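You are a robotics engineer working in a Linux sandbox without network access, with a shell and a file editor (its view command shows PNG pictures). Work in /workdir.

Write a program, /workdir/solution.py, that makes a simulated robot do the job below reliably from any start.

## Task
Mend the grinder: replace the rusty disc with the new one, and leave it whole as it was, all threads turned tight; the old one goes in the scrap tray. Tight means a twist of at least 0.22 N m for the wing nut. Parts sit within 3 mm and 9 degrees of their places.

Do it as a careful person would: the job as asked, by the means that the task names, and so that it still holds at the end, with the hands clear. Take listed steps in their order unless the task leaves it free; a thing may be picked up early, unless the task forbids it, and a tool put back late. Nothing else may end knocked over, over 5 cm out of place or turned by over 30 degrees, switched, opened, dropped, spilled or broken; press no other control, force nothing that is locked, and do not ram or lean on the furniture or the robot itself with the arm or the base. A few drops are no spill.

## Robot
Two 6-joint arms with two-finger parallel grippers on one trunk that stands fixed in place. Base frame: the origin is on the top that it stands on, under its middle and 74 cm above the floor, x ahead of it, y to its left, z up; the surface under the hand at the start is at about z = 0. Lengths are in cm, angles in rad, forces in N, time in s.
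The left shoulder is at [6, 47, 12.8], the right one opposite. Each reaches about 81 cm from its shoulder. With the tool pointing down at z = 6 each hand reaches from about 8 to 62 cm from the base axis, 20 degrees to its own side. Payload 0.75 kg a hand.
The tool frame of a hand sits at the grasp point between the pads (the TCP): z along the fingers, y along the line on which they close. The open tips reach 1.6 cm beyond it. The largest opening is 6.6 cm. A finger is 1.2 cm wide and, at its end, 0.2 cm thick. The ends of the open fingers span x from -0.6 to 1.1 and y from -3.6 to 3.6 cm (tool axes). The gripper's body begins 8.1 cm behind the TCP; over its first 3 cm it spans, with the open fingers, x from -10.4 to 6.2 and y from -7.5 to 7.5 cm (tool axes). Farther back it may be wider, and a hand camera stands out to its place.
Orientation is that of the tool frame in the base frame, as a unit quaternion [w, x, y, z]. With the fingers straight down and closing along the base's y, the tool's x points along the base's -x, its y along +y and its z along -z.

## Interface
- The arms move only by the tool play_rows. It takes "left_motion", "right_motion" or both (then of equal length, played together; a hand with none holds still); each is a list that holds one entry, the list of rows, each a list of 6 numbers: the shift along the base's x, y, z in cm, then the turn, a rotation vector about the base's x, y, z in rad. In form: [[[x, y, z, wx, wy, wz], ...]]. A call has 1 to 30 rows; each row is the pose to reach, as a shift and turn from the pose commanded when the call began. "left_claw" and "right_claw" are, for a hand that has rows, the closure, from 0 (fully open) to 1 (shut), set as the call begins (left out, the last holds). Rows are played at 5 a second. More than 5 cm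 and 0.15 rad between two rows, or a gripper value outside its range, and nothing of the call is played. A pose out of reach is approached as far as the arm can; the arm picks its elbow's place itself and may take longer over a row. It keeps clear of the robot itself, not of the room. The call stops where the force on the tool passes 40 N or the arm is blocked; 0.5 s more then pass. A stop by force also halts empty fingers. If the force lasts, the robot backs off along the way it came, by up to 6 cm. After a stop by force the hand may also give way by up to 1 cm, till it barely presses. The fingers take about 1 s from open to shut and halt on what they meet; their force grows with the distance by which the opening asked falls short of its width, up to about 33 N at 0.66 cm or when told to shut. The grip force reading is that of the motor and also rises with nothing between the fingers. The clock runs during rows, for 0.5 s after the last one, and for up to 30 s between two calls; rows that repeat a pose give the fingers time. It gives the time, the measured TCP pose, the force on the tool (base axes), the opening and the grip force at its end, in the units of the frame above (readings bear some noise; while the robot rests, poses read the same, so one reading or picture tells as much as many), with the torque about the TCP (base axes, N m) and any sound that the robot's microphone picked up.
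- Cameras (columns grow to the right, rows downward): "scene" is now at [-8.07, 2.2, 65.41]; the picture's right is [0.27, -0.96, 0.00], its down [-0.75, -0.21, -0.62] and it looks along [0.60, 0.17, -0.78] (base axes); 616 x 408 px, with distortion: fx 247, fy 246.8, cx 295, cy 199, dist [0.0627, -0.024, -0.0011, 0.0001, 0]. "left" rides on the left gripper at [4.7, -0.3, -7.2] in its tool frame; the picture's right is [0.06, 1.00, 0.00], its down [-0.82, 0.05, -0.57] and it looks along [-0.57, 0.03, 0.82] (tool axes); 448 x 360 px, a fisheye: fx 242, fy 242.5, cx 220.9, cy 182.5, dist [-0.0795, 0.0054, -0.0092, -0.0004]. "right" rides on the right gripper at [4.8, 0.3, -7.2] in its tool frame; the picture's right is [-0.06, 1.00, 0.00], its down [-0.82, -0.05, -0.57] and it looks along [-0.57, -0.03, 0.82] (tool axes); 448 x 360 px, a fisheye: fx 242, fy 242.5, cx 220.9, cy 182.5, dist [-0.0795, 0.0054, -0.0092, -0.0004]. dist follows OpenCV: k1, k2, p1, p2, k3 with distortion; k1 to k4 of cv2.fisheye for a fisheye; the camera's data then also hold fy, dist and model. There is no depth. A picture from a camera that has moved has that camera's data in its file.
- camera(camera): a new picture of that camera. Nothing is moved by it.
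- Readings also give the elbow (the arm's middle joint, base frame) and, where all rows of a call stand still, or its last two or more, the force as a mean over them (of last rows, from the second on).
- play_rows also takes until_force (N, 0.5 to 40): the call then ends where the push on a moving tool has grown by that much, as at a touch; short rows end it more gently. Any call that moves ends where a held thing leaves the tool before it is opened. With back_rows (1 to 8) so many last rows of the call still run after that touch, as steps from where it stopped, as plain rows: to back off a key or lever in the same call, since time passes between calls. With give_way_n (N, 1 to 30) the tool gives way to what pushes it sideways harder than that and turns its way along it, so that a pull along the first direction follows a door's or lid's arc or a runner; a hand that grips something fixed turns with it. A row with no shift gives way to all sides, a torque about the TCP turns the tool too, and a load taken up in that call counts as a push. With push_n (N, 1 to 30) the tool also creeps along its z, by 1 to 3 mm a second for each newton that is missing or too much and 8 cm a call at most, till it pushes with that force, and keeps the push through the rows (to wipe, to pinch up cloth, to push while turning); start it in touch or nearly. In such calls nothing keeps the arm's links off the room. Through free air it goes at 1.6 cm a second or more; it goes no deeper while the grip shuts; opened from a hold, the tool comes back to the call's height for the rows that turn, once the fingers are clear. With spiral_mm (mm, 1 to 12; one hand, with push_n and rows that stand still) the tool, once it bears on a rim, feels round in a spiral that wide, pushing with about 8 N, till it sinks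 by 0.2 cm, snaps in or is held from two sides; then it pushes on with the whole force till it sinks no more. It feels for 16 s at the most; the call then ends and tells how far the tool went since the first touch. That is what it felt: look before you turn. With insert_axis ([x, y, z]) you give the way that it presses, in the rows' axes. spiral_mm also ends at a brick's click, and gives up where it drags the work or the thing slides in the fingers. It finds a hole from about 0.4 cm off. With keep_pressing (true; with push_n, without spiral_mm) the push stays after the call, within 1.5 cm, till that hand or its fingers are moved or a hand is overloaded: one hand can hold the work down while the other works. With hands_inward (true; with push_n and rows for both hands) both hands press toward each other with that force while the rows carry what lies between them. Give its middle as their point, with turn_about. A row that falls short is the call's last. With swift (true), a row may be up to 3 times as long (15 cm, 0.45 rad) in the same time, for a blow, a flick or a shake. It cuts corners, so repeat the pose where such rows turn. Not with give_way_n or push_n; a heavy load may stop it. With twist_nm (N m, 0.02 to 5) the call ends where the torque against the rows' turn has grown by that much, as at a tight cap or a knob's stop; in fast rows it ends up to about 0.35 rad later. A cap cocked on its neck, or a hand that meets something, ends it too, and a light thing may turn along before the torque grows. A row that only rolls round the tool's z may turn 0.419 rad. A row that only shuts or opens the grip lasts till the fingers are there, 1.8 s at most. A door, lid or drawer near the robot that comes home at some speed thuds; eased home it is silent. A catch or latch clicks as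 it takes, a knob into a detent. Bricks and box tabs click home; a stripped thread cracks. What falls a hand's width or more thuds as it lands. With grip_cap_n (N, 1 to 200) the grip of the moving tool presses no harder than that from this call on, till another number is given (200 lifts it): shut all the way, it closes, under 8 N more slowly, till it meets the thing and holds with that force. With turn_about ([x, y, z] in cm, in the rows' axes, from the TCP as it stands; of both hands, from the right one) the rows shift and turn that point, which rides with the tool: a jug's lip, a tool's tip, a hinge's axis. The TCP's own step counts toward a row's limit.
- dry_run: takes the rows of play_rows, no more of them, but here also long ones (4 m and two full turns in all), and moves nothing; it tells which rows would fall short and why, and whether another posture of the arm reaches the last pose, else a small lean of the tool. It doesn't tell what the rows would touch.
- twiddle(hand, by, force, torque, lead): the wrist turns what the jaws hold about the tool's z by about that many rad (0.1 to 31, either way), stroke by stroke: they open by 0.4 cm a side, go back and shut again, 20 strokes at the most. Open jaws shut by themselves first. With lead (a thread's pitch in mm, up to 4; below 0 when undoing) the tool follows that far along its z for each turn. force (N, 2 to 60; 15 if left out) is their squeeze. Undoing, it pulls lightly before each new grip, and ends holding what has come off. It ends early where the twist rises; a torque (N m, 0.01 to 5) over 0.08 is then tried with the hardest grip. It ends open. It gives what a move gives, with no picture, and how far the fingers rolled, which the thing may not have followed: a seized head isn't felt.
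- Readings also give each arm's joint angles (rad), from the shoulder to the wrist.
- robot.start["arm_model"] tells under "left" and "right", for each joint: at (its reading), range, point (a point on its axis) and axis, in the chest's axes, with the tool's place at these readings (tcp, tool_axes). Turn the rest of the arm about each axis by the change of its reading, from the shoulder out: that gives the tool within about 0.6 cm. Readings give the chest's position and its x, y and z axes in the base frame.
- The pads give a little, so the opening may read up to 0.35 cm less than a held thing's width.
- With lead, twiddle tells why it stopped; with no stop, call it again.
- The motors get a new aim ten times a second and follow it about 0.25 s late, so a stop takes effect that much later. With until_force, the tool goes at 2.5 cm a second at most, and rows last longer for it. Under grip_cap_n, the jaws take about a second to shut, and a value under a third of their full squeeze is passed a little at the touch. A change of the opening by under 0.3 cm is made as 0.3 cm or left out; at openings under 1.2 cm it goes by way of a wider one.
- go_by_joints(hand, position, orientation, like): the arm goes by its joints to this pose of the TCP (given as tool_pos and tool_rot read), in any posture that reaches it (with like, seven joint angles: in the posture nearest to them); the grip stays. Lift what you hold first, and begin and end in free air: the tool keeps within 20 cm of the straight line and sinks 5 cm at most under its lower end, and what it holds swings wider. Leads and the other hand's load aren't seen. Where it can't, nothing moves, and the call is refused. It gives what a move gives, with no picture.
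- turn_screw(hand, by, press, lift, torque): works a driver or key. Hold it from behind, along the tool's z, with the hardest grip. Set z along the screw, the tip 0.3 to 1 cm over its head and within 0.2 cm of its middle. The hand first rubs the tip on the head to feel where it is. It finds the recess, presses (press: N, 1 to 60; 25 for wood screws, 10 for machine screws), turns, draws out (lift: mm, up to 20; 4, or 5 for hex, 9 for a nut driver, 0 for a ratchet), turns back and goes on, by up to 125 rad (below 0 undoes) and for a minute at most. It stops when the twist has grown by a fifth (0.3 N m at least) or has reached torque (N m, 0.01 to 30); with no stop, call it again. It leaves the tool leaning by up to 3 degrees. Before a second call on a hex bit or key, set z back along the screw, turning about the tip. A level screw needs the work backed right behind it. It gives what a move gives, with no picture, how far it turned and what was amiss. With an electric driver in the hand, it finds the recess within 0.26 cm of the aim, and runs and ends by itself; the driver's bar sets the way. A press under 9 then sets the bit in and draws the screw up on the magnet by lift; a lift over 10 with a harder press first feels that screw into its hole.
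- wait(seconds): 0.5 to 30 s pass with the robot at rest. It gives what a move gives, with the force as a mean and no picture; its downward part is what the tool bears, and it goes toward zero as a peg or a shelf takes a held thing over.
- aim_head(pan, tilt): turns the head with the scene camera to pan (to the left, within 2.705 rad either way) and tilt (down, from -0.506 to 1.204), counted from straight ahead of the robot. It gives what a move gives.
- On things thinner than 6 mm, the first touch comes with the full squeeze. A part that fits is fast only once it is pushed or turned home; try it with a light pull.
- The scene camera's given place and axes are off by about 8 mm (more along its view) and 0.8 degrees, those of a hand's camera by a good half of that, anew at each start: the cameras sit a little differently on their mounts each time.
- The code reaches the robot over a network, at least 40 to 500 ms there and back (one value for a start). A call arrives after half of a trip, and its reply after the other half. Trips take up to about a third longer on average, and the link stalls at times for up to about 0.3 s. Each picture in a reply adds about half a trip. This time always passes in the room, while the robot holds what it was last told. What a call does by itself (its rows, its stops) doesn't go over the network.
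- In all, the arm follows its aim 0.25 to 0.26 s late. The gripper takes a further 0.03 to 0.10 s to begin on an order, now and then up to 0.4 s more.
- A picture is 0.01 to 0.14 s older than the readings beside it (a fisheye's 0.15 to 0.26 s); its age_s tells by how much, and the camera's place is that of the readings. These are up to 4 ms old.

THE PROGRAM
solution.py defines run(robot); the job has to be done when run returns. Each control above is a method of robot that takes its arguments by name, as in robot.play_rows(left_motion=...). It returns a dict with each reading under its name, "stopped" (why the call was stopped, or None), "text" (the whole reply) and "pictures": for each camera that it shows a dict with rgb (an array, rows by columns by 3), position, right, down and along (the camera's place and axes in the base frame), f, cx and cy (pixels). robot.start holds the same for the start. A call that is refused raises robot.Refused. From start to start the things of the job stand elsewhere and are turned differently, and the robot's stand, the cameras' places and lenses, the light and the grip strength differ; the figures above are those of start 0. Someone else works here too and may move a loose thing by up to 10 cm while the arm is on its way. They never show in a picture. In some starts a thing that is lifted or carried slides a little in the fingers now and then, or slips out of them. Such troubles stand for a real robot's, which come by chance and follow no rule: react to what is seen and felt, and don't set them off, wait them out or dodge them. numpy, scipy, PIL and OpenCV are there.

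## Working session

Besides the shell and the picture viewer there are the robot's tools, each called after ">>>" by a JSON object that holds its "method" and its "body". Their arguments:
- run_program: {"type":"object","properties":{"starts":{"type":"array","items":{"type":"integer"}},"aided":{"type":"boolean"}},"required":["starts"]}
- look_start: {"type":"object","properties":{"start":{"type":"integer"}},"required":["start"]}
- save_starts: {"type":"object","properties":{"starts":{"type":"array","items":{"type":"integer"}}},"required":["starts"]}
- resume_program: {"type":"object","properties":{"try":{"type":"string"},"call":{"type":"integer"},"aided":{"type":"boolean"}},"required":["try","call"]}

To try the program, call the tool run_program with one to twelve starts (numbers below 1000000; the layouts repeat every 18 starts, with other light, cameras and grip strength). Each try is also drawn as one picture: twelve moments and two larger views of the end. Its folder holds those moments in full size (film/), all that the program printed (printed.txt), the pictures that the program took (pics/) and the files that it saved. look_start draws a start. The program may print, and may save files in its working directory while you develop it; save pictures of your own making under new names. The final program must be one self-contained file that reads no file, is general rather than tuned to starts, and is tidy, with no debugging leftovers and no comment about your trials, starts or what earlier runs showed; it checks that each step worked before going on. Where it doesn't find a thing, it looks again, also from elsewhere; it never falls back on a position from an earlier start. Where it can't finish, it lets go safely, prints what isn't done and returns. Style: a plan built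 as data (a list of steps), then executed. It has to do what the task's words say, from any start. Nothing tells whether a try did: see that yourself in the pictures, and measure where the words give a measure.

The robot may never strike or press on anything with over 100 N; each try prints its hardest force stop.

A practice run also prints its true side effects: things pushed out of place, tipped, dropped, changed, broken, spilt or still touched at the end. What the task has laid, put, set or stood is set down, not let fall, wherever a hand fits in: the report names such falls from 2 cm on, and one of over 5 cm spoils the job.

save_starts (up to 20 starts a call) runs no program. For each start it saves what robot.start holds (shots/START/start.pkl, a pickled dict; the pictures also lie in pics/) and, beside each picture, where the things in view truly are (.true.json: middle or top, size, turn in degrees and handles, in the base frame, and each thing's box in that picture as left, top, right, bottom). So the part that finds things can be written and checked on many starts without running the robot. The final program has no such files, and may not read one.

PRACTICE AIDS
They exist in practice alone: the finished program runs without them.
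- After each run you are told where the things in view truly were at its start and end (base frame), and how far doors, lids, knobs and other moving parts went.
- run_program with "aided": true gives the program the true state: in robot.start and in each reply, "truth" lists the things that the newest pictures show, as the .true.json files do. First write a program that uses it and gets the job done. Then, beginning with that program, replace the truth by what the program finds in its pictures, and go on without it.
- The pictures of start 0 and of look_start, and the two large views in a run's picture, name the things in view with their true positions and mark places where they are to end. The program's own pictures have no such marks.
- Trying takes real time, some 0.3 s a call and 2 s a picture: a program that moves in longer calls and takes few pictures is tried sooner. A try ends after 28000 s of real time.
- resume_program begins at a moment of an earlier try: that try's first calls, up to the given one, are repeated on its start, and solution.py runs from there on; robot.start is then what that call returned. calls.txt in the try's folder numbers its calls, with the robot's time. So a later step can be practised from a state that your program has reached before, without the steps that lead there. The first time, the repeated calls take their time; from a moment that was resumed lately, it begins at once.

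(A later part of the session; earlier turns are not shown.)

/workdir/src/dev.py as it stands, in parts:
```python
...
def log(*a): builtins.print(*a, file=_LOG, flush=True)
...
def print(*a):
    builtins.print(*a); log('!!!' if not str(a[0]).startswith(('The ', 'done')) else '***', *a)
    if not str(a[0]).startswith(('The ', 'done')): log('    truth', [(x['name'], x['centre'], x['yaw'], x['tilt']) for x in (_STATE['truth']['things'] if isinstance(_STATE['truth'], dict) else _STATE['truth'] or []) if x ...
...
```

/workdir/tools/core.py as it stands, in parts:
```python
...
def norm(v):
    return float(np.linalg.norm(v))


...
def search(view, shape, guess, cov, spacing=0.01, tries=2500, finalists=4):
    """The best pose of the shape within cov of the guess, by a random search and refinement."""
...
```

```bash
cd /workdir && ls runs | tail -5; ls runs/044*/ | head -30; grep -n "force\b\|stopp\|!!!" runs/044*/log.txt | cut -c1-260 | head -80
```

```text
041_start59
041_start60
042_start56
043_start56
044_start56
calls.txt
cp_1356.pkl
cp_412.pkl
cp_867.pkl
cp_996.pkl
events.pkl
film
film.png
log.txt
pics
printed.txt
solution.py
20:#191 t465 play r n8 [-0.01 -0.01 -1.78 -0.00 -0.00 0.00] {'until_force': 20} -> [16.19 -17.25 3.13] lean 0.4 hd -22 F [-0.60 0.30 -0.70] Tz -0.02 op 5.0 gf 0.0  
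23:#193 t468 play r n7 [0.00 0.07 -1.21 -0.00 0.00 0.00] {'until_force': 20} -> [16.19 -17.27 1.96] lean 0.3 hd -22 F [0.00 -0.30 0.20] Tz 0.0 op 5.0 gf 0.0  
26:#195 t473 play r n10 [-0.00 -0.06 2.15 0.00 -0.00 0.00] {'until_force': 18} -> [16.14 -17.24 4.01] lean 0.4 hd -22 F [0.50 1.60 -1.70] Tz -0.01 op 1.28 gf 32.7  
75:!!! fetch_part right nut: the right nut is no longer where it was
119:!!! fetch_part right nut: the right nut is no longer where it was
163:!!! fetch_part right nut: the right nut is no longer where it was
209:!!! fetch_part right nut: the right nut is no longer where it was
253:!!! fetch_part right nut: the right nut is no longer where it was
293:!!! fetch_part right nut: the right nut is no longer where it was
337:!!! fetch_part right nut: the right nut is no longer where it was
381:!!! fetch_part right nut: the right nut is no longer where it was
427:!!! fetch_part right nut: the right nut is no longer where it was
471:!!! fetch_part right nut: the right nut is no longer where it was
511:!!! fetch_part right nut: the right nut is no longer where it was
555:!!! fetch_part right nut: the right nut is no longer where it was
601:!!! fetch_part right nut: the right nut is no longer where it was
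647:!!! fetch_part right nut: the right nut is no longer where it was
694:!!! fetch_part right nut: the right nut is no longer where it was
734:!!! fetch_part right nut: the right nut is no longer where it was
778:!!! fetch_part right nut: the right nut is no longer where it was
822:!!! fetch_part right nut: the right nut is no longer where it was
868:!!! fetch_part right nut: the right nut is no longer where it was
912:!!! fetch_part right nut: the right nut is no longer where it was
952:!!! fetch_part right nut: the right nut is no longer where it was
996:!!! fetch_part right nut: the right nut is no longer where it was
1040:!!! fetch_part right nut: the right nut is no longer where it was
1085:!!! fetch_part right nut: the right nut is no longer where it was
1129:!!! fetch_part right nut: the right nut is no longer where it was
1169:!!! fetch_part right nut: the right nut is no longer where it was
1213:!!! fetch_part right nut: the right nut is no longer where it was
1257:!!! fetch_part right nut: the right nut is no longer where it was
1299:#626 t2247 play r n8 [0.30 0.02 -1.42 0.00 -0.00 -0.00] {'until_force': 20} -> [17.11 -13.69 3.05] lean 17.1 hd -32 F [-0.40 0.70 0.40] Tz -0.04 op 5.3 gf 0.0  
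1303:!!! setup right nut the right nut is no longer where it was
1345:!!! fetch_part right nut: the right nut is no longer where it was
1385:!!! fetch_part right nut: the right nut is no longer where it was
1429:!!! fetch_part right nut: the right nut is no longer where it was
1473:!!! fetch_part right nut: the right nut is no longer where it was
1519:!!! fetch_part right nut: the right nut is no longer where it was
1563:!!! fetch_part right nut: the right nut is no longer where it was
1603:!!! fetch_part right nut: the right nut is no longer where it was
1647:!!! fetch_part right nut: the right nut is no longer where it was
1691:!!! fetch_part right nut: the right nut is no longer where it was
1737:!!! fetch_part right nut: the right nut is no longer where it was
1781:!!! fetch_part right nut: the right nut is no longer where it was
1820:#798 t2964 play r n8 [0.06 0.12 -1.63 0.00 -0.00 -0.00] {'until_force': 20} -> [17.06 -13.67 3.01] lean 17.1 hd -36 F [-0.50 -1.20 -0.10] Tz 0.02 op 5.3 gf 0.1  
1823:#800 t2968 play r n7 [-0.01 0.07 -1.18 0.00 0.00 -0.00] {'until_force': 20} -> [17.10 -13.53 1.90] lean 17.1 hd -35 F [-0.50 -2.10 1.70] Tz 0.02 op 5.32 gf 0.5  
1824:#801 t2970 play r n5 [-0.03 -0.05 -0.05 0.00 -0.00 -0.00] {'until_force': 20} -> [17.09 -13.54 1.91] lean 17.1 hd -35 F [-0.90 -1.70 2.50] Tz 0.0 op 5.31 gf 0.5  
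1825:#802 t2972 play r n5 [-0.02 -0.04 -0.02 0.00 -0.00 0.00] {'until_force': 20} -> [17.09 -13.53 1.91] lean 17.1 hd -35 F [0.50 1.20 3.70] Tz 0.0 op 5.3 gf 0.3  
1826:#803 t2974 play r n5 [-0.01 -0.01 -0.03 0.00 -0.00 -0.00] {'until_force': 20} -> [17.09 -13.53 1.91] lean 17.2 hd -35 F [-0.50 0.50 6.30] Tz 0.03 op 5.33 gf 1.5  
1827:#804 t2976 play r n5 [-0.02 -0.04 -0.02 0.00 -0.00 0.00] {'until_force': 20} -> [17.08 -13.54 1.92] lean 17.0 hd -35 F [0.10 2.50 6.70] Tz -0.04 op 5.3 gf 0.1  
1828:#805 t2978 play r n5 [-0.01 -0.03 -0.01 -0.01 0.00 -0.00] {'until_force': 20} -> [17.08 -13.56 1.92] lean 17.0 hd -36 F [0.30 1.30 2.00] Tz 0.0 op 5.29 gf 0.0  
1829:#806 t2980 play r n5 [-0.00 0.00 0.02 -0.00 0.00 -0.00] {'until_force': 20} -> [17.03 -13.61 1.92] lean 17.1 hd -36 F [0.70 2.30 3.50] Tz -0.01 op 5.31 gf 0.2  
1830:#807 t2982 play r n5 [0.01 0.01 -0.06 0.01 0.00 0.00] {'until_force': 20} -> [17.02 -13.60 1.92] lean 16.9 hd -36 F [-1.30 -1.80 5.80] Tz 0.04 op 5.32 gf 1.1  
1833:#809 t2986 play r n7 [-0.04 0.04 1.13 0.01 -0.00 -0.00] {'until_force': 18} -> [16.95 -13.75 2.65] lean 16.6 hd -36 F [0.00 -0.60 -0.90] Tz -0.03 op 3.4 gf 32.5  
1846:#815 t3003 play r n18 [-0.02 -0.01 -3.51 0.00 0.00 0.00] {'until_force': 5} -> [9.77 -15.03 2.34] lean 39.9 hd -0 F [-0.20 -2.20 0.40] Tz -0.09 op 3.4 gf 33.0 stopped in row 10 (right hand): the force on the tool changed by as much as was asked; the comma
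1870:#827 t3033 play r n8 [0.05 -0.02 -1.75 -0.01 -0.00 0.01] {'until_force': 20} -> [9.82 -15.15 3.32] lean 0.9 hd 76 F [0.80 0.00 -0.50] Tz 0.02 op 4.99 gf 0.1  
1873:#829 t3037 play r n7 [-0.02 0.04 -1.22 -0.00 0.00 0.00] {'until_force': 20} -> [9.68 -15.16 2.10] lean 1.1 hd 76 F [0.20 -0.20 -0.70] Tz 0.01 op 4.99 gf 0.1  
1874:#830 t3039 play r n5 [0.05 0.02 -0.02 0.00 0.00 0.00] {'until_force': 20} -> [9.69 -15.13 2.10] lean 1.0 hd 76 F [-0.10 -1.00 0.30] Tz 0.0 op 4.99 gf 0.0  
1877:#832 t3044 play r n10 [-0.01 -0.02 2.14 -0.00 -0.00 -0.00] {'until_force': 18} -> [9.83 -15.09 4.20] lean 0.8 hd 76 F [0.70 -1.60 -0.30] Tz 0.03 op 1.28 gf 32.9  
1906:#848 t3087 play r n8 [-0.03 0.07 -1.66 -0.01 0.00 0.00] {'until_force': 20} -> [19.52 -12.96 3.21] lean 1.2 hd 27 F [0.60 2.00 -0.10] Tz 0.0 op 5.0 gf 0.1  
1909:#850 t3090 play r n7 [-0.00 0.03 -1.17 -0.00 0.00 0.01] {'until_force': 20} -> [19.56 -13.12 1.99] lean 1.8 hd 28 F [-0.30 0.40 -0.50] Tz -0.03 op 5.0 gf 0.1  
1910:#851 t3092 play r n5 [-0.02 0.02 -0.01 0.00 -0.00 -0.00] {'until_force': 20} -> [19.56 -13.03 2.00] lean 1.4 hd 28 F [0.70 1.70 -0.40] Tz 0.01 op 5.0 gf 0.0  
1913:#853 t3097 play r n10 [0.06 -0.06 2.10 0.00 -0.00 -0.00] {'until_force': 18} -> [19.55 -12.98 4.07] lean 1.5 hd 28 F [0.40 0.50 -0.90] Tz -0.02 op 1.28 gf 33.1  
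1926:#859 t3113 play r n18 [-0.17 0.03 -3.57 -0.00 0.01 0.01] {'until_force': 5} -> [13.89 -16.08 2.00] lean 0.4 hd 0 F [0.00 -0.10 -0.50] Tz 0.02 op 1.28 gf 33.2 stopped in row 10 (right hand): the force on the tool changed by as much as was asked; the comman
1957:#874 t3147 play l n8 [0.01 0.01 -1.79 0.00 -0.00 -0.00] {'until_force': 20} -> [26.89 16.35 3.35] lean 0.5 hd -23 F [-2.50 2.60 -2.00] Tz 0.02 op 5.0 gf 0.1  
1958:#875 t3149 play l n5 [0.01 -0.06 -0.03 -0.01 -0.00 0.00] {'until_force': 20} -> [27.01 16.19 3.30] lean 0.3 hd -23 F [-0.60 0.50 -1.40] Tz 0.0 op 5.0 gf 0.0  
1961:#877 t3152 play l n7 [0.01 0.01 -1.17 0.01 0.01 0.00] {'until_force': 20} -> [26.99 16.19 2.14] lean 0.3 hd -23 F [-1.20 1.70 -1.60] Tz -0.04 op 5.0 gf 0.0  
1964:#879 t3157 play l n10 [0.10 0.07 2.14 0.00 -0.00 0.00] {'until_force': 18} -> [27.12 16.36 4.18] lean 0.4 hd -23 F [-1.40 0.20 -1.70] Tz 0.01 op 1.28 gf 32.5  
1969:#882 t3169 play l n20 [-0.74 -0.12 -17.99 -0.02 0.02 -0.04]  -> [22.09 18.06 12.10] lean 60.5 hd -0 F [0.50 -0.10 0.70] Tz -0.1 op 0.0 gf 25.9 stopped in row 11 (left hand): the held thing left the tool; the commanded pose is now the measured one {'heard'
1970:setup failed the left arm was stopped: stopped in row 11 (left hand): the held thing left the tool; the commanded pose is now the measured one
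1971:!!! setup left nut the left arm was stopped: stopped in row 11 (left hand): the held thing left the tool; the commanded pose is now the measured one
2056:#913 t3288 play l n9 [-0.04 0.16 -2.01 -0.00 0.00 0.00] {'until_force': 20} -> [21.09 11.72 2.72] lean 28.6 hd 82 F [-0.80 0.60 -1.50] Tz 0.06 op 5.3 gf 0.0  
2060:#915 t3292 play l n7 [0.02 0.00 -1.15 -0.00 0.00 0.00] {'until_force': 20} -> [21.27 11.51 1.82] lean 28.9 hd 82 F [-0.50 0.00 0.40] Tz -0.01 op 5.3 gf 0.1  
2061:#916 t3294 play l n5 [-0.00 0.04 -0.04 -0.01 0.00 0.02] {'until_force': 20} -> [21.27 11.47 1.80] lean 29.4 hd 83 F [0.70 -0.70 -0.50] Tz -0.04 op 5.3 gf 0.1  
2062:#917 t3296 play l n5 [-0.00 0.05 0.01 -0.00 0.00 0.01] {'until_force': 20} -> [21.27 11.47 1.81] lean 29.4 hd 83 F [0.40 -0.30 0.30] Tz -0.05 op 5.3 gf 0.2  
2063:#918 t3298 play l n5 [-0.00 0.06 -0.01 -0.00 0.00 0.01] {'until_force': 20} -> [21.32 11.51 1.76] lean 29.8 hd 84 F [1.80 -1.70 2.40] Tz -0.14 op 5.28 gf 0.1  
2064:#919 t3300 play l n5 [-0.02 0.03 0.03 0.00 -0.00 0.00] {'until_force': 20} -> [21.27 11.56 1.83] lean 29.5 hd 84 F [1.30 -2.00 0.10] Tz -0.05 op 5.3 gf 0.0  
2065:#920 t3302 play l n5 [0.00 0.02 -0.02 0.01 -0.01 -0.04] {'until_force': 20} -> [21.26 11.65 1.84] lean 28.8 hd 82 F [1.00 -1.30 -0.10] Tz -0.02 op 5.3 gf 0.1  
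2066:#921 t3304 play l n5 [0.00 -0.01 -0.09 0.00 -0.00 -0.00] {'until_force': 20} -> [21.31 11.63 1.80] lean 28.9 hd 83 F [0.60 -0.70 1.50] Tz 0.04 op 5.3 gf 0.2  
2067:#922 t3306 play l n5 [0.02 0.03 -0.01 -0.01 0.01 0.04] {'until_force': 20} -> [21.34 11.62 1.79] lean 29.5 hd 84 F [0.90 1.50 3.90] Tz -0.01 op 5.27 gf 0.1  
```

```bash
cd /workdir && grep -n "40 N\|passes\|too high\|holds the\|force limit" runs/044*/log.txt | cut -c1-300 | head; awk 'NR>2300' runs/044*/log.txt | grep -n "DROP\|!!!\|until_force': 20" | cut -c1-230 | sed -n 1,90p
```

```text
2317:#1037 t3635 play l n8 [0.00 0.01 -1.21 -0.00 0.00 -0.00] {'until_force': 20} -> [33.61 17.72 3.45] lean 38.6 hd -32 F [1.80 -1.40 4.50] Tz -0.03 op 5.05 gf 0.1 stopped in row 6 (left hand): the force on the tool passed its limit at 40 N (the readings are from after the stop); the commanded pose
2318:!!! fetch_part left nut: the left arm was stopped: stopped in row 6 (left hand): the force on the tool passed its limit at 40 N (the readings are from after the stop); the commanded pose is now the measured one
2492:!!! fetch_part left nut: something holds the left arm back
2834:!!! fetch_part left nut: something holds the left arm back
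7:#1028 t3617 play l n8 [0.07 -0.03 -1.90 -0.00 0.00 -0.00] {'until_force': 20} -> [33.40 17.89 3.42] lean 40.1 hd -32 F [-0.80 1.00 9.70] Tz 0.03 op 5.06 gf 0.1  
8:#1029 t3619 play l n6 [0.03 -0.00 -0.23 -0.00 0.00 -0.00] {'until_force': 20} -> [33.44 17.87 3.42] lean 40.1 hd -32 F [-2.70 1.90 13.40] Tz 0.13 op 5.06 gf 0.2  
9:#1030 t3621 play l n6 [0.01 0.03 -0.06 -0.01 0.00 -0.00] {'until_force': 20} -> [33.45 17.84 3.41] lean 39.9 hd -31 F [0.10 1.00 17.00] Tz 0.11 op 5.06 gf 0.5  
10:#1031 t3624 play l n6 [0.02 0.04 -0.08 -0.01 0.00 -0.00] {'until_force': 20} -> [33.48 17.83 3.39] lean 39.7 hd -31 F [-0.60 1.10 16.60] Tz 0.13 op 5.06 gf 0.1  
11:#1032 t3626 play l n6 [0.04 0.05 -0.06 -0.01 0.00 -0.01] {'until_force': 20} -> [33.50 17.81 3.42] lean 39.3 hd -32 F [0.50 -1.20 16.70] Tz 0.11 op 5.06 gf 0.1  
12:#1033 t3628 play l n6 [0.05 0.01 -0.03 -0.00 0.00 -0.01] {'until_force': 20} -> [33.52 17.80 3.43] lean 39.2 hd -32 F [-2.70 1.80 18.60] Tz 0.09 op 5.06 gf 0.3  
13:#1034 t3630 play l n6 [0.02 0.00 -0.02 -0.00 0.00 -0.00] {'until_force': 20} -> [33.55 17.78 3.45] lean 39.4 hd -32 F [-0.20 -0.10 18.50] Tz 0.1 op 5.05 gf 0.1  
14:#1035 t3632 play l n6 [-0.01 0.02 -0.26 0.00 0.00 -0.00] {'until_force': 20} -> [33.57 17.77 3.45] lean 39.1 hd -32 F [0.10 -0.90 21.00] Tz 0.2 op 5.05 gf 0.7  
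17:#1037 t3635 play l n8 [0.00 0.01 -1.21 -0.00 0.00 -0.00] {'until_force': 20} -> [33.61 17.72 3.45] lean 38.6 hd -32 F [1.80 -1.40 4.50] Tz -0.03 op 5.05 gf 0.1 stopped in row 6 (left hand): the force on the tool passed its limi
18:!!! fetch_part left nut: the left arm was stopped: stopped in row 6 (left hand): the force on the tool passed its limit at 40 N (the readings are from after the stop); the commanded pose is now the measured one
71:#1047 t3691 play l n8 [0.02 -0.01 -1.81 0.00 0.00 -0.00] {'until_force': 20} -> [33.46 17.84 3.21] lean 39.9 hd -33 F [-1.70 2.30 7.30] Tz 0.05 op 5.05 gf 0.6  
72:#1048 t3693 play l n6 [-0.01 0.00 -0.18 -0.00 0.00 -0.00] {'until_force': 20} -> [33.49 17.82 3.19] lean 39.9 hd -32 F [2.80 -2.30 13.10] Tz 0.07 op 5.06 gf 0.1  
73:#1049 t3695 play l n5 [0.01 0.01 -0.12 -0.00 0.00 -0.00] {'until_force': 20} -> [33.48 17.82 3.19] lean 39.8 hd -33 F [-2.00 2.40 10.70] Tz 0.06 op 5.06 gf 0.2  
74:#1050 t3698 play l n5 [0.01 0.04 -0.05 -0.00 0.00 -0.00] {'until_force': 20} -> [33.50 17.81 3.18] lean 39.8 hd -33 F [-0.90 0.30 13.60] Tz 0.1 op 5.05 gf 0.1  
75:#1051 t3700 play l n5 [-0.00 0.03 -0.03 -0.00 0.00 -0.00] {'until_force': 20} -> [33.51 17.80 3.19] lean 39.8 hd -33 F [2.30 -0.70 13.40] Tz 0.06 op 5.05 gf 0.0  
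76:#1052 t3702 play l n5 [-0.00 0.04 -0.04 -0.00 0.00 -0.00] {'until_force': 20} -> [33.51 17.80 3.19] lean 39.7 hd -33 F [0.70 -0.90 13.90] Tz 0.12 op 5.06 gf 0.2  
77:#1053 t3704 play l n5 [-0.01 0.03 -0.04 -0.00 0.00 -0.00] {'until_force': 20} -> [33.55 17.78 3.23] lean 39.6 hd -33 F [-2.40 1.70 13.20] Tz 0.06 op 5.06 gf 0.3  
78:#1054 t3706 play l n6 [-0.01 0.01 -0.03 -0.00 0.00 -0.00] {'until_force': 20} -> [33.54 17.78 3.23] lean 39.4 hd -33 F [1.00 -1.20 14.10] Tz 0.05 op 5.06 gf 0.0  
81:#1056 t3709 play l n8 [0.02 0.00 -1.17 -0.00 0.00 -0.00] {'until_force': 20} -> [33.56 17.74 3.20] lean 38.9 hd -32 F [0.80 0.00 4.50] Tz 0.01 op 5.05 gf 0.4 stopped in row 6 (left hand): the force on the tool changed by as muc
82:!!! fetch_part left nut: the left arm was stopped: stopped in row 6 (left hand): the force on the tool changed by as much as was asked; the commanded pose now lies on the row's line, as far along as the tool got
132:#1069 t3774 play l n9 [0.01 0.03 -2.04 -0.00 0.00 -0.00] {'until_force': 20} -> [33.48 17.88 3.13] lean 39.7 hd -31 F [-1.00 -0.50 7.20] Tz 0.06 op 5.05 gf 0.1  
133:#1070 t3776 play l n6 [0.00 0.00 -0.17 -0.00 0.00 -0.00] {'until_force': 20} -> [33.49 17.88 3.12] lean 39.7 hd -31 F [-1.80 1.40 10.50] Tz -0.01 op 5.06 gf 0.4  
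134:#1071 t3778 play l n6 [0.02 -0.00 -0.12 -0.00 0.00 -0.00] {'until_force': 20} -> [33.49 17.88 3.11] lean 39.7 hd -31 F [1.20 -2.40 10.90] Tz 0.02 op 5.06 gf 0.2  
135:#1072 t3780 play l n5 [-0.00 0.03 -0.03 -0.00 0.00 -0.00] {'until_force': 20} -> [33.50 17.87 3.11] lean 39.7 hd -31 F [-0.90 -0.10 11.80] Tz 0.0 op 5.06 gf 0.1  
136:#1073 t3783 play l n6 [-0.00 0.03 -0.03 -0.00 0.00 -0.00] {'until_force': 20} -> [33.51 17.86 3.10] lean 39.6 hd -31 F [2.20 -2.20 13.60] Tz 0.05 op 5.06 gf 0.3  
137:#1074 t3785 play l n5 [-0.00 0.03 -0.03 -0.00 0.00 -0.00] {'until_force': 20} -> [33.50 17.86 3.11] lean 39.6 hd -31 F [1.00 -1.20 13.80] Tz 0.01 op 5.05 gf 0.0  
138:#1075 t3787 play l n6 [0.01 0.03 -0.02 -0.00 0.00 -0.00] {'until_force': 20} -> [33.51 17.87 3.12] lean 39.6 hd -31 F [0.40 -0.70 12.60] Tz 0.1 op 5.05 gf 0.1  
139:#1076 t3789 play l n6 [-0.00 0.01 -0.02 -0.00 0.00 -0.00] {'until_force': 20} -> [33.50 17.88 3.12] lean 39.5 hd -31 F [0.80 -2.20 14.00] Tz 0.05 op 5.05 gf 0.1  
142:#1078 t3792 play l n8 [-0.00 -0.00 -1.23 -0.00 0.00 -0.00] {'until_force': 20} -> [33.53 17.82 3.10] lean 39.2 hd -31 F [0.80 -1.00 4.30] Tz -0.04 op 5.05 gf 0.0 stopped in row 6 (left hand): the force on the tool changed by a
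143:!!! fetch_part left nut: the left arm was stopped: stopped in row 6 (left hand): the force on the tool changed by as much as was asked; the commanded pose now lies on the row's line, as far along as the tool got
181:#1089 t3842 play l n9 [-0.01 -0.07 -2.04 -0.00 0.00 -0.00] {'until_force': 20} -> [33.47 17.93 3.05] lean 39.7 hd -30 F [-1.00 1.50 3.80] Tz 0.02 op 5.06 gf 0.1  
182:#1090 t3844 play l n5 [0.01 -0.01 -0.12 -0.00 0.00 -0.00] {'until_force': 20} -> [33.47 17.92 3.05] lean 39.8 hd -30 F [-1.20 2.40 4.50] Tz 0.04 op 5.06 gf 0.5  
183:#1091 t3847 play l n5 [-0.00 0.01 -0.02 -0.00 0.00 -0.00] {'until_force': 20} -> [33.48 17.92 3.04] lean 39.7 hd -30 F [-0.40 -0.50 6.50] Tz 0.0 op 5.05 gf 0.0  
184:#1092 t3849 play l n5 [0.00 0.01 -0.02 -0.00 0.00 -0.00] {'until_force': 20} -> [33.48 17.91 3.04] lean 39.7 hd -30 F [-1.00 2.20 6.00] Tz -0.01 op 5.06 gf 0.6  
185:#1093 t3851 play l n5 [0.00 0.01 -0.02 -0.00 0.00 -0.00] {'until_force': 20} -> [33.48 17.92 3.04] lean 39.8 hd -30 F [-1.80 1.90 7.10] Tz 0.07 op 5.06 gf 0.0  
186:#1094 t3853 play l n5 [0.00 0.02 -0.02 -0.00 0.00 -0.00] {'until_force': 20} -> [33.48 17.91 3.04] lean 39.7 hd -30 F [2.80 -0.80 9.80] Tz 0.02 op 5.06 gf 0.1  
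187:#1095 t3855 play l n5 [0.01 0.01 -0.02 -0.00 0.00 -0.00] {'until_force': 20} -> [33.48 17.91 3.04] lean 39.6 hd -30 F [1.40 -1.90 10.30] Tz -0.01 op 5.06 gf 0.6  
188:#1096 t3857 play l n5 [0.01 0.01 -0.01 -0.00 0.00 -0.00] {'until_force': 20} -> [33.48 17.91 3.04] lean 39.7 hd -30 F [4.40 -4.00 10.70] Tz 0.0 op 5.05 gf 0.1  
191:#1098 t3860 play l n8 [-0.01 0.02 -1.24 -0.00 0.00 -0.00] {'until_force': 20} -> [33.50 17.88 2.98] lean 38.9 hd -30 F [-1.10 0.20 23.30] Tz 0.13 op 5.06 gf 0.8  
192:!!! fetch_part left nut: something holds the left arm back
222:#1109 t3897 play l n9 [0.01 -0.09 -2.11 0.00 0.00 -0.00] {'until_force': 20} -> [33.28 17.96 2.88] lean 40.3 hd -33 F [1.70 -0.90 3.20] Tz -0.03 op 5.05 gf 0.3  
225:#1111 t3900 play l n7 [0.05 0.00 -1.32 -0.00 0.00 -0.00] {'until_force': 20} -> [33.28 17.95 2.81] lean 40.2 hd -32 F [0.80 0.00 3.70] Tz -0.02 op 5.06 gf 0.4 stopped in row 5 (left hand): the force on the tool changed by as m
226:!!! fetch_part left nut: the left arm was stopped: stopped in row 5 (left hand): the force on the tool changed by as much as was asked; the commanded pose now lies on the row's line, as far along as the tool got
263:#1121 t3941 play l n8 [-0.13 -0.11 -1.76 0.00 0.00 -0.00] {'until_force': 20} -> [33.44 17.98 2.75] lean 39.9 hd -30 F [1.90 -2.00 4.20] Tz 0.0 op 5.06 gf 0.7  
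266:#1123 t3944 play l n7 [0.00 0.02 -1.24 -0.00 0.00 -0.00] {'until_force': 20} -> [33.47 17.97 2.67] lean 39.6 hd -29 F [0.90 -0.50 2.50] Tz 0.0 op 5.06 gf 0.3 stopped in row 5 (left hand): the force on the tool changed by as mu
267:!!! fetch_part left nut: the left arm was stopped: stopped in row 5 (left hand): the force on the tool changed by as much as was asked; the commanded pose now lies on the row's line, as far along as the tool got
304:#1133 t3986 play l n8 [-0.06 -0.04 -1.92 -0.00 0.00 -0.00] {'until_force': 20} -> [33.37 17.98 2.77] lean 39.7 hd -31 F [-0.80 1.50 0.80] Tz 0.03 op 5.05 gf 0.3  
305:#1134 t3988 play l n5 [0.04 -0.04 -0.07 0.00 0.00 -0.00] {'until_force': 20} -> [33.39 17.96 2.75] lean 40.0 hd -31 F [-0.90 0.90 2.70] Tz 0.01 op 5.06 gf 0.1  
308:#1136 t3991 play l n7 [0.02 -0.02 -1.26 -0.00 0.00 -0.00] {'until_force': 20} -> [33.39 17.97 2.66] lean 40.1 hd -30 F [0.30 -0.60 3.40] Tz 0.01 op 5.05 gf 0.5 stopped in row 5 (left hand): the force on the tool changed by as 
309:!!! fetch_part left nut: the left arm was stopped: stopped in row 5 (left hand): the force on the tool changed by as much as was asked; the commanded pose now lies on the row's line, as far along as the tool got
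338:#1146 t4028 play l n8 [-0.01 -0.09 -1.87 -0.00 0.00 -0.00] {'until_force': 20} -> [33.45 17.87 2.86] lean 39.8 hd -30 F [0.50 -0.40 1.60] Tz 0.0 op 5.05 gf 0.0  
339:#1147 t4030 play l n5 [-0.04 0.02 -0.05 -0.00 -0.00 0.00] {'until_force': 20} -> [33.41 17.93 2.77] lean 39.8 hd -30 F [0.90 -0.80 2.50] Tz 0.04 op 5.05 gf 0.3  
342:#1149 t4034 play l n7 [-0.02 0.01 -1.20 0.00 0.00 -0.00] {'until_force': 20} -> [33.45 17.91 2.71] lean 39.6 hd -29 F [0.40 -0.90 2.70] Tz -0.06 op 5.06 gf 0.2 stopped in row 5 (left hand): the force on the tool changed by as 
343:!!! fetch_part left nut: the left arm was stopped: stopped in row 5 (left hand): the force on the tool changed by as much as was asked; the commanded pose now lies on the row's line, as far along as the tool got
381:#1160 t4083 play l n8 [-0.02 -0.06 -1.92 -0.00 -0.00 -0.00] {'until_force': 20} -> [33.27 17.93 2.78] lean 40.0 hd -32 F [-2.00 2.00 0.20] Tz 0.02 op 5.06 gf 0.2  
384:#1162 t4086 play l n7 [0.04 0.00 -1.18 -0.00 0.00 -0.00] {'until_force': 20} -> [33.30 17.92 2.64] lean 39.8 hd -31 F [-0.30 -0.30 3.00] Tz 0.0 op 5.05 gf 0.4 stopped in row 5 (left hand): the force on the tool changed by as m
385:!!! fetch_part left nut: the left arm was stopped: stopped in row 5 (left hand): the force on the tool changed by as much as was asked; the commanded pose now lies on the row's line, as far along as the tool got
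414:#1172 t4120 play l n9 [0.04 -0.13 -2.08 -0.00 0.00 0.00] {'until_force': 20} -> [33.31 17.91 2.88] lean 39.9 hd -33 F [1.30 -1.20 -0.30] Tz -0.01 op 5.05 gf 0.1  
417:#1174 t4123 play l n7 [-0.01 0.02 -1.19 -0.00 0.00 -0.00] {'until_force': 20} -> [33.37 17.83 2.80] lean 39.6 hd -32 F [0.70 0.20 3.90] Tz 0.0 op 5.06 gf 0.4 stopped in row 5 (left hand): the force on the tool changed by as mu
418:!!! fetch_part left nut: the left arm was stopped: stopped in row 5 (left hand): the force on the tool changed by as much as was asked; the commanded pose now lies on the row's line, as far along as the tool got
455:#1184 t4164 play l n8 [0.04 -0.22 -1.57 0.00 0.00 -0.01] {'until_force': 20} -> [33.30 18.05 2.74] lean 28.6 hd -30 F [-0.10 -0.70 -0.10] Tz -0.01 op 5.05 gf 0.0  
458:#1186 t4167 play l n7 [-0.02 -0.02 -1.11 0.00 -0.00 -0.00] {'until_force': 20} -> [33.40 17.98 2.26] lean 28.3 hd -30 F [0.20 -1.10 9.60] Tz 0.04 op 5.06 gf 0.2  
459:#1187 t4169 play l n6 [-0.02 0.02 -0.21 -0.00 0.00 -0.00] {'until_force': 20} -> [33.42 17.96 2.24] lean 28.1 hd -29 F [-3.40 4.50 10.10] Tz 0.19 op 5.06 gf 0.2  
460:#1188 t4172 play l n6 [-0.01 0.04 -0.06 -0.00 0.00 -0.00] {'until_force': 20} -> [33.43 17.95 2.23] lean 28.0 hd -29 F [-0.90 1.40 12.20] Tz 0.12 op 5.06 gf 0.5  
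461:#1189 t4174 play l n6 [0.00 0.04 -0.04 -0.00 0.00 -0.01] {'until_force': 20} -> [33.41 17.96 2.25] lean 27.7 hd -30 F [-0.30 0.30 13.10] Tz 0.03 op 5.06 gf 0.3  
462:#1190 t4176 play l n6 [0.01 -0.00 -0.01 -0.00 0.00 -0.00] {'until_force': 20} -> [33.42 17.95 2.25] lean 27.8 hd -30 F [-1.70 2.80 14.60] Tz 0.11 op 5.06 gf 0.7  
463:#1191 t4178 play l n6 [-0.00 -0.00 -0.23 0.00 0.00 -0.00] {'until_force': 20} -> [33.43 17.94 2.24] lean 27.8 hd -30 F [-0.20 0.30 17.90] Tz 0.07 op 5.06 gf 0.2  
464:#1192 t4180 play l n6 [-0.00 0.00 -0.02 -0.00 0.00 -0.00] {'until_force': 20} -> [33.44 17.93 2.25] lean 27.8 hd -30 F [-3.70 4.00 15.10] Tz 0.1 op 5.06 gf 0.0  
465:#1193 t4183 play l n6 [-0.01 0.00 -0.02 -0.00 0.00 -0.00] {'until_force': 20} -> [33.44 17.92 2.22] lean 27.8 hd -30 F [-1.00 -0.10 18.10] Tz 0.09 op 5.06 gf 0.6  
468:!!! fetch_part left nut: the jaws did not close on the left nut
508:#1207 t4236 play l n10 [0.13 0.08 -1.96 -0.00 0.00 0.00] {'until_force': 20} -> [27.91 22.43 3.07] lean 46.0 hd -40 F [1.10 -2.00 -1.60] Tz -0.01 op 5.29 gf 0.1  
509:#1208 t4238 play l n5 [-0.03 0.11 0.05 -0.00 0.00 -0.00] {'until_force': 20} -> [27.84 22.58 3.24] lean 46.0 hd -40 F [0.50 0.50 1.30] Tz -0.07 op 5.29 gf 0.1  
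512:#1210 t4242 play l n7 [-0.01 0.00 -1.24 0.00 0.00 0.00] {'until_force': 20} -> [28.10 22.47 2.32] lean 46.6 hd -41 F [-0.20 0.50 4.50] Tz -0.04 op 5.29 gf 0.1  
513:#1211 t4244 play l n6 [-0.04 0.05 -0.13 -0.00 0.01 0.00] {'until_force': 20} -> [28.11 22.32 2.35] lean 47.1 hd -41 F [0.00 -0.70 6.40] Tz 0.01 op 5.29 gf 0.1  
514:#1212 t4246 play l n6 [-0.02 -0.01 -0.03 -0.00 0.02 0.02] {'until_force': 20} -> [28.11 22.39 2.40] lean 46.3 hd -40 F [-0.40 1.00 7.10] Tz -0.06 op 5.29 gf 0.0  
515:#1213 t4248 play l n6 [-0.03 -0.01 -0.01 0.00 -0.01 -0.01] {'until_force': 20} -> [28.09 22.10 2.40] lean 46.8 hd -41 F [-0.30 -1.10 5.40] Tz 0.05 op 5.29 gf 0.0  
516:#1214 t4250 play l n6 [-0.04 -0.03 -0.03 -0.00 0.02 0.02] {'until_force': 20} -> [28.06 22.26 2.40] lean 46.2 hd -39 F [-0.20 2.60 8.40] Tz -0.07 op 5.29 gf 0.0  
517:#1215 t4252 play l n6 [0.04 0.06 -0.03 0.00 -0.02 -0.02] {'until_force': 20} -> [28.30 22.29 2.36] lean 46.9 hd -41 F [0.40 -0.90 6.00] Tz -0.05 op 5.29 gf 0.1  
518:#1216 t4255 play l n6 [-0.16 0.08 -0.07 0.00 0.01 0.01] {'until_force': 20} -> [27.98 22.25 2.41] lean 46.4 hd -40 F [0.10 -0.40 7.90] Tz 0.01 op 5.29 gf 0.1  
519:#1217 t4257 play l n6 [0.02 0.04 -0.03 -0.00 -0.01 -0.01] {'until_force': 20} -> [28.03 22.30 2.39] lean 46.9 hd -41 F [-0.30 -0.70 8.10] Tz 0.08 op 5.29 gf 0.2  
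534:!!! fetch_part left nut: something holds the left arm back
679:#1267 t4489 play l n8 [0.15 -0.06 -1.66 0.00 -0.00 0.00] {'until_force': 20} -> [24.88 21.75 3.08] lean 50.4 hd 42 F [1.20 0.30 0.10] Tz -0.03 op 5.03 gf 0.2  
682:#1269 t4493 play l n7 [0.03 0.04 -1.23 -0.00 -0.00 0.00] {'until_force': 20} -> [24.89 21.77 1.95] lean 50.7 hd 42 F [-0.70 1.40 3.50] Tz -0.07 op 5.29 gf 0.1  
683:#1270 t4494 play l n5 [0.05 -0.01 -0.02 -0.00 0.00 -0.00] {'until_force': 20} -> [24.89 21.77 1.95] lean 50.6 hd 42 F [-0.90 -0.40 2.90] Tz 0.11 op 5.27 gf 0.1  
684:#1271 t4496 play l n5 [0.04 -0.00 -0.02 -0.00 0.00 -0.00] {'until_force': 20} -> [24.91 21.76 1.95] lean 50.4 hd 42 F [-3.40 -1.90 5.50] Tz 0.13 op 5.22 gf 0.0  
685:#1272 t4498 play l n5 [0.04 -0.00 -0.01 -0.00 0.00 -0.00] {'until_force': 20} -> [24.93 21.75 1.95] lean 50.2 hd 42 F [-2.50 0.80 6.40] Tz -0.08 op 5.24 gf 0.0  
726:#1293 t4553 play l n8 [0.05 0.05 -1.81 -0.01 0.00 -0.00] {'until_force': 20} -> [35.43 15.18 3.23] lean 0.7 hd 90 F [2.90 -3.60 -0.60] Tz 0.02 op 5.04 gf 0.1  
729:#1295 t4557 play l n7 [-0.01 -0.01 -1.13 -0.00 -0.00 0.00] {'until_force': 20} -> [35.31 15.34 2.26] lean 0.7 hd 90 F [-0.50 1.00 -1.00] Tz 0.04 op 5.04 gf 0.0  
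730:#1296 t4559 play l n5 [0.04 -0.06 -0.04 0.00 -0.00 0.00] {'until_force': 20} -> [35.47 15.15 2.20] lean 0.8 hd 90 F [0.10 -1.30 -0.30] Tz 0.0 op 5.04 gf 0.2  
744:!!! lay_aside left nut: the left arm was stopped: stopped in row 9 (left hand): the held thing left the tool; the commanded pose is now the measured one
```

```bash
cd /workdir && python3 - <<'E'
import glob,re,numpy as np
out=[]
for f in sorted(glob.glob('runs/0[23]*/log.txt')+glob.glob('runs/040*/log.txt')):
    v=[]
    for l in open(f):
        if "until_force': 20" in l:
            m=re.search(r' F \[(\S+) (\S+) (\S+)\]',l)
            v.append([float(x) for x in m.groups()])
    if v:
        v=np.array(v); n=np.linalg.norm(v,axis=1)
        out.append((f.split('/')[1],len(v),n.max().round(1),v[:,2].max(), (n>8).sum()))
for o in out: print(*o,end=' | ')
E
sed -n 1,30p runs/041_start56/calls.txt | cut -c1-200
```

```text
040_start35 56 4.4 3.5 0 | 1 3.7 s play_rows
2 8.2 s play_rows
3 9.8 s aim_head
4 10.3 s camera
5 12.5 s camera
6 14.5 s play_rows
7 19.1 s play_rows
8 19.5 s camera
9 25.4 s play_rows
10 25.8 s camera
11 32.6 s play_rows
12 33.1 s camera
13 38.4 s play_rows
14 39.5 s play_rows
15 44.2 s play_rows
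16 44.7 s camera
17 50.5 s play_rows
18 51.0 s camera
19 57.7 s play_rows
20 58.1 s camera
21 60.1 s play_rows
22 64.1 s play_rows
23 64.6 s camera
24 68.2 s play_rows
25 68.6 s camera
26 71.3 s play_rows
27 73.4 s play_rows
28 75.1 s play_rows
29 78.2 s play_rows
30 79.8 s play_rows
```

```bash
cd /workdir && python3 - <<'E'
import glob,re,numpy as np
for f in sorted(glob.glob('runs/0[23]*/log.txt')+glob.glob('runs/040*/log.txt')):
    v=[];ctx=''
    for l in open(f):
        if l.startswith('> '): ctx=l.split()[1]
        m=re.search(r'play . n\d+ .*\]  -> .* F \[(\S+) (\S+) (\S+)\].* op (\S+)',l)
        if m and ctx=='travel' and float(m[4])>4: v.append([float(x) for x in m.groups()[:3]])
    if len(v)>30:
        v=np.array(v); n=np.linalg.norm(v,axis=1)
        print(f.split('/')[1],len(v),np.percentile(n,[50,95,100]).round(1),np.percentile(v[:,2],[50,95,100]).round(1),end=' | ')
E
```

```text
020_start0 44 [2.6 5.9 7.6] [-0.6  2.1  2.8] | 023_start0 39 [2.5 4.2 7.6] [-1.   1.9  2.3] | 024_start1 79 [1.9 6.1 8.3] [-0.6  1.5  2.4] | 024_start2 66 [1.9 6.4 8.8] [-0.4  2.2  3.3] | 024_start3 68 [ 2.3  8.  10.8] [-0.8  2.3  3.4] | 024_start4 67 [2.2 7.8 8.5] [-0.7  2.1  2.4] | 025_start0 104 [ 4.   9.4 12.9] [-0.5  2.8  4.4] | 025_start1 104 [ 3.9  7.6 11.4] [-0.5  2.7  3.7] | 025_start2 104 [ 3.9  7.8 12.4] [-0.4  2.4  4.3] | 025_start3 104 [ 4.   9.  13.3] [-0.4  2.9  4.6] | 025_start4 104 [ 4.1  8.2 12.3] [-0.5  2.7  3.9] | 025_start5 104 [ 4.1  8.1 11.4] [-0.6  2.7  4.6] | 026_start10 77 [2.3 6.  8.7] [-0.9  2.2  2.6] | 026_start11 93 [2.2 5.8 7.8] [-0.5  2.1  3.3] | 026_start12 71 [ 1.7  5.5 10. ] [-0.7  1.6  2.6] | 026_start13 64 [ 2.2  5.1 10.7] [-0.6  1.7  2.3] | 026_start14 59 [ 2.   6.5 10.4] [-0.5  2.5  3. ] | 026_start15 68 [2.  4.9 7.9] [-0.2  1.5  3.1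] | 026_start16 77 [2.1 5.6 7.1] [-0.4  2.1  2.9] | 026_start17 64 [2.1 6.7 9.1] [-0.5  1.7  3.1] | 026_start6 77 [2.6 5.4 8. ] [-0.8  1.9  4. ] | 026_start7 70 [ 3.6  9.4 11.9] [-0.   3.4  5.8] | 026_start8 70 [2.2 5.6 7.8] [-0.6  2.3  3.5] | 026_start9 75 [2.4 6.8 9. ] [-0.4  2.1  2.6] | 027_start11 69 [2.1 5.9 7.3] [-0.3  1.8  3.2] | 027_start14 59 [1.6 4.9 9.1] [-0.4  1.7  2.3] | 027_start16 63 [2.2 5.7 6. ] [-0.6  1.9  3. ] | 027_start7 79 [2.1 6.3 9. ] [-0.5  1.5  2.6] | 029_start21 72 [2.  6.9 8.1] [-0.6  2.1  3.4] | 029_start24 62 [1.4 4.7 7.9] [-0.5  1.7  2.8] | 029_start25 97 [1.9 5.3 7.7] [-0.5  1.9  2.6] | 029_start26 78 [ 1.8  4.8 10.2] [-0.4  1.3  5.4] | 029_start27 63 [1.7 5.9 7.7] [-0.2  1.5  2.8] | 029_start28 67 [1.6 6.7 9.8] [-0.4  1.9  3.5] | 029_start29 63 [1.7 5.  7.1] [-0.5  1.6  3. ] | 029_start30 79 [ 2.4  6.7 23.6] [-0.8  4.2 20.4] | 029_start31 59 [ 1.9  6.5 10.2] [-0.4  1.8  2.3] | 029_start32 59 [2.  4.7 5.4] [-0.1  1.8  3.3] | 029_start33 61 [1.7 5.5 6.7] [-0.2  2.   3.5] | 029_start34 83 [1.9 5.9 8.7] [-0.6  1.8  4. ] | 030_start30 69 [2.3 5.1 5.7] [-0.7  1.5  2.4] | 030_start35 70 [2.  5.1 8.2] [-0.5  2.1  2.6] | 030_start36 63 [1.7 5.2 9.1] [-0.3  2.   2.8] | 032_start35 131 [ 2.   6.3 12.6] [-0.5  2.   3.8] | 033_start35 156 [1.8 4.7 6.1] [-0.4  1.5  3.2] | 034_start35 96 [ 1.4  5.9 12.3] [-0.4  5.6  9.5] | 035_start35 251 [2.2 6.7 9.2] [-0.2  2.2  3.3] | 036_start35 59 [2.  3.3 4.1] [-0.7  1.3  1.7] | 037_start37 71 [ 1.8  4.  10.3] [-0.4  1.4  2.6] | 037_start38 67 [1.6 4.9 8.2] [-0.4  2.1  3.5] | 037_start39 71 [1.8 5.4 6.9] [-0.4  1.6  2.6] | 037_start40 64 [ 2.   5.5 10.4] [-0.4  2.6  3.6] | 037_start41 66 [1.8 4.8 6.3] [-0.7  1.   2.1] | 037_start42 75 [1.3 6.  8.5] [-0.3  1.3  3.9] | 037_start43 70 [1.5 4.6 5.8] [-0.4  1.6  2.1] |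 037_start44 77 [1.6 5.2 7. ] [-0.3  1.7  3. ] | 037_start45 62 [ 1.9  5.3 10.7] [-0.6  1.4  2.5] | 037_start46 63 [1.7 5.  6. ] [-0.8  1.9  2.6] | 037_start47 65 [2.2 6.2 6.5] [-0.8  1.8  3.1] | 037_start48 59 [1.8 4.9 7.5] [-0.4  1.5  3.5] | 039_start35 106 [ 2.4 24.7 32.3] [ 0.  24.  31.4] | 040_start35 92 [1.8 5.1 7.7] [-0.4  1.8  3. ] | 
```

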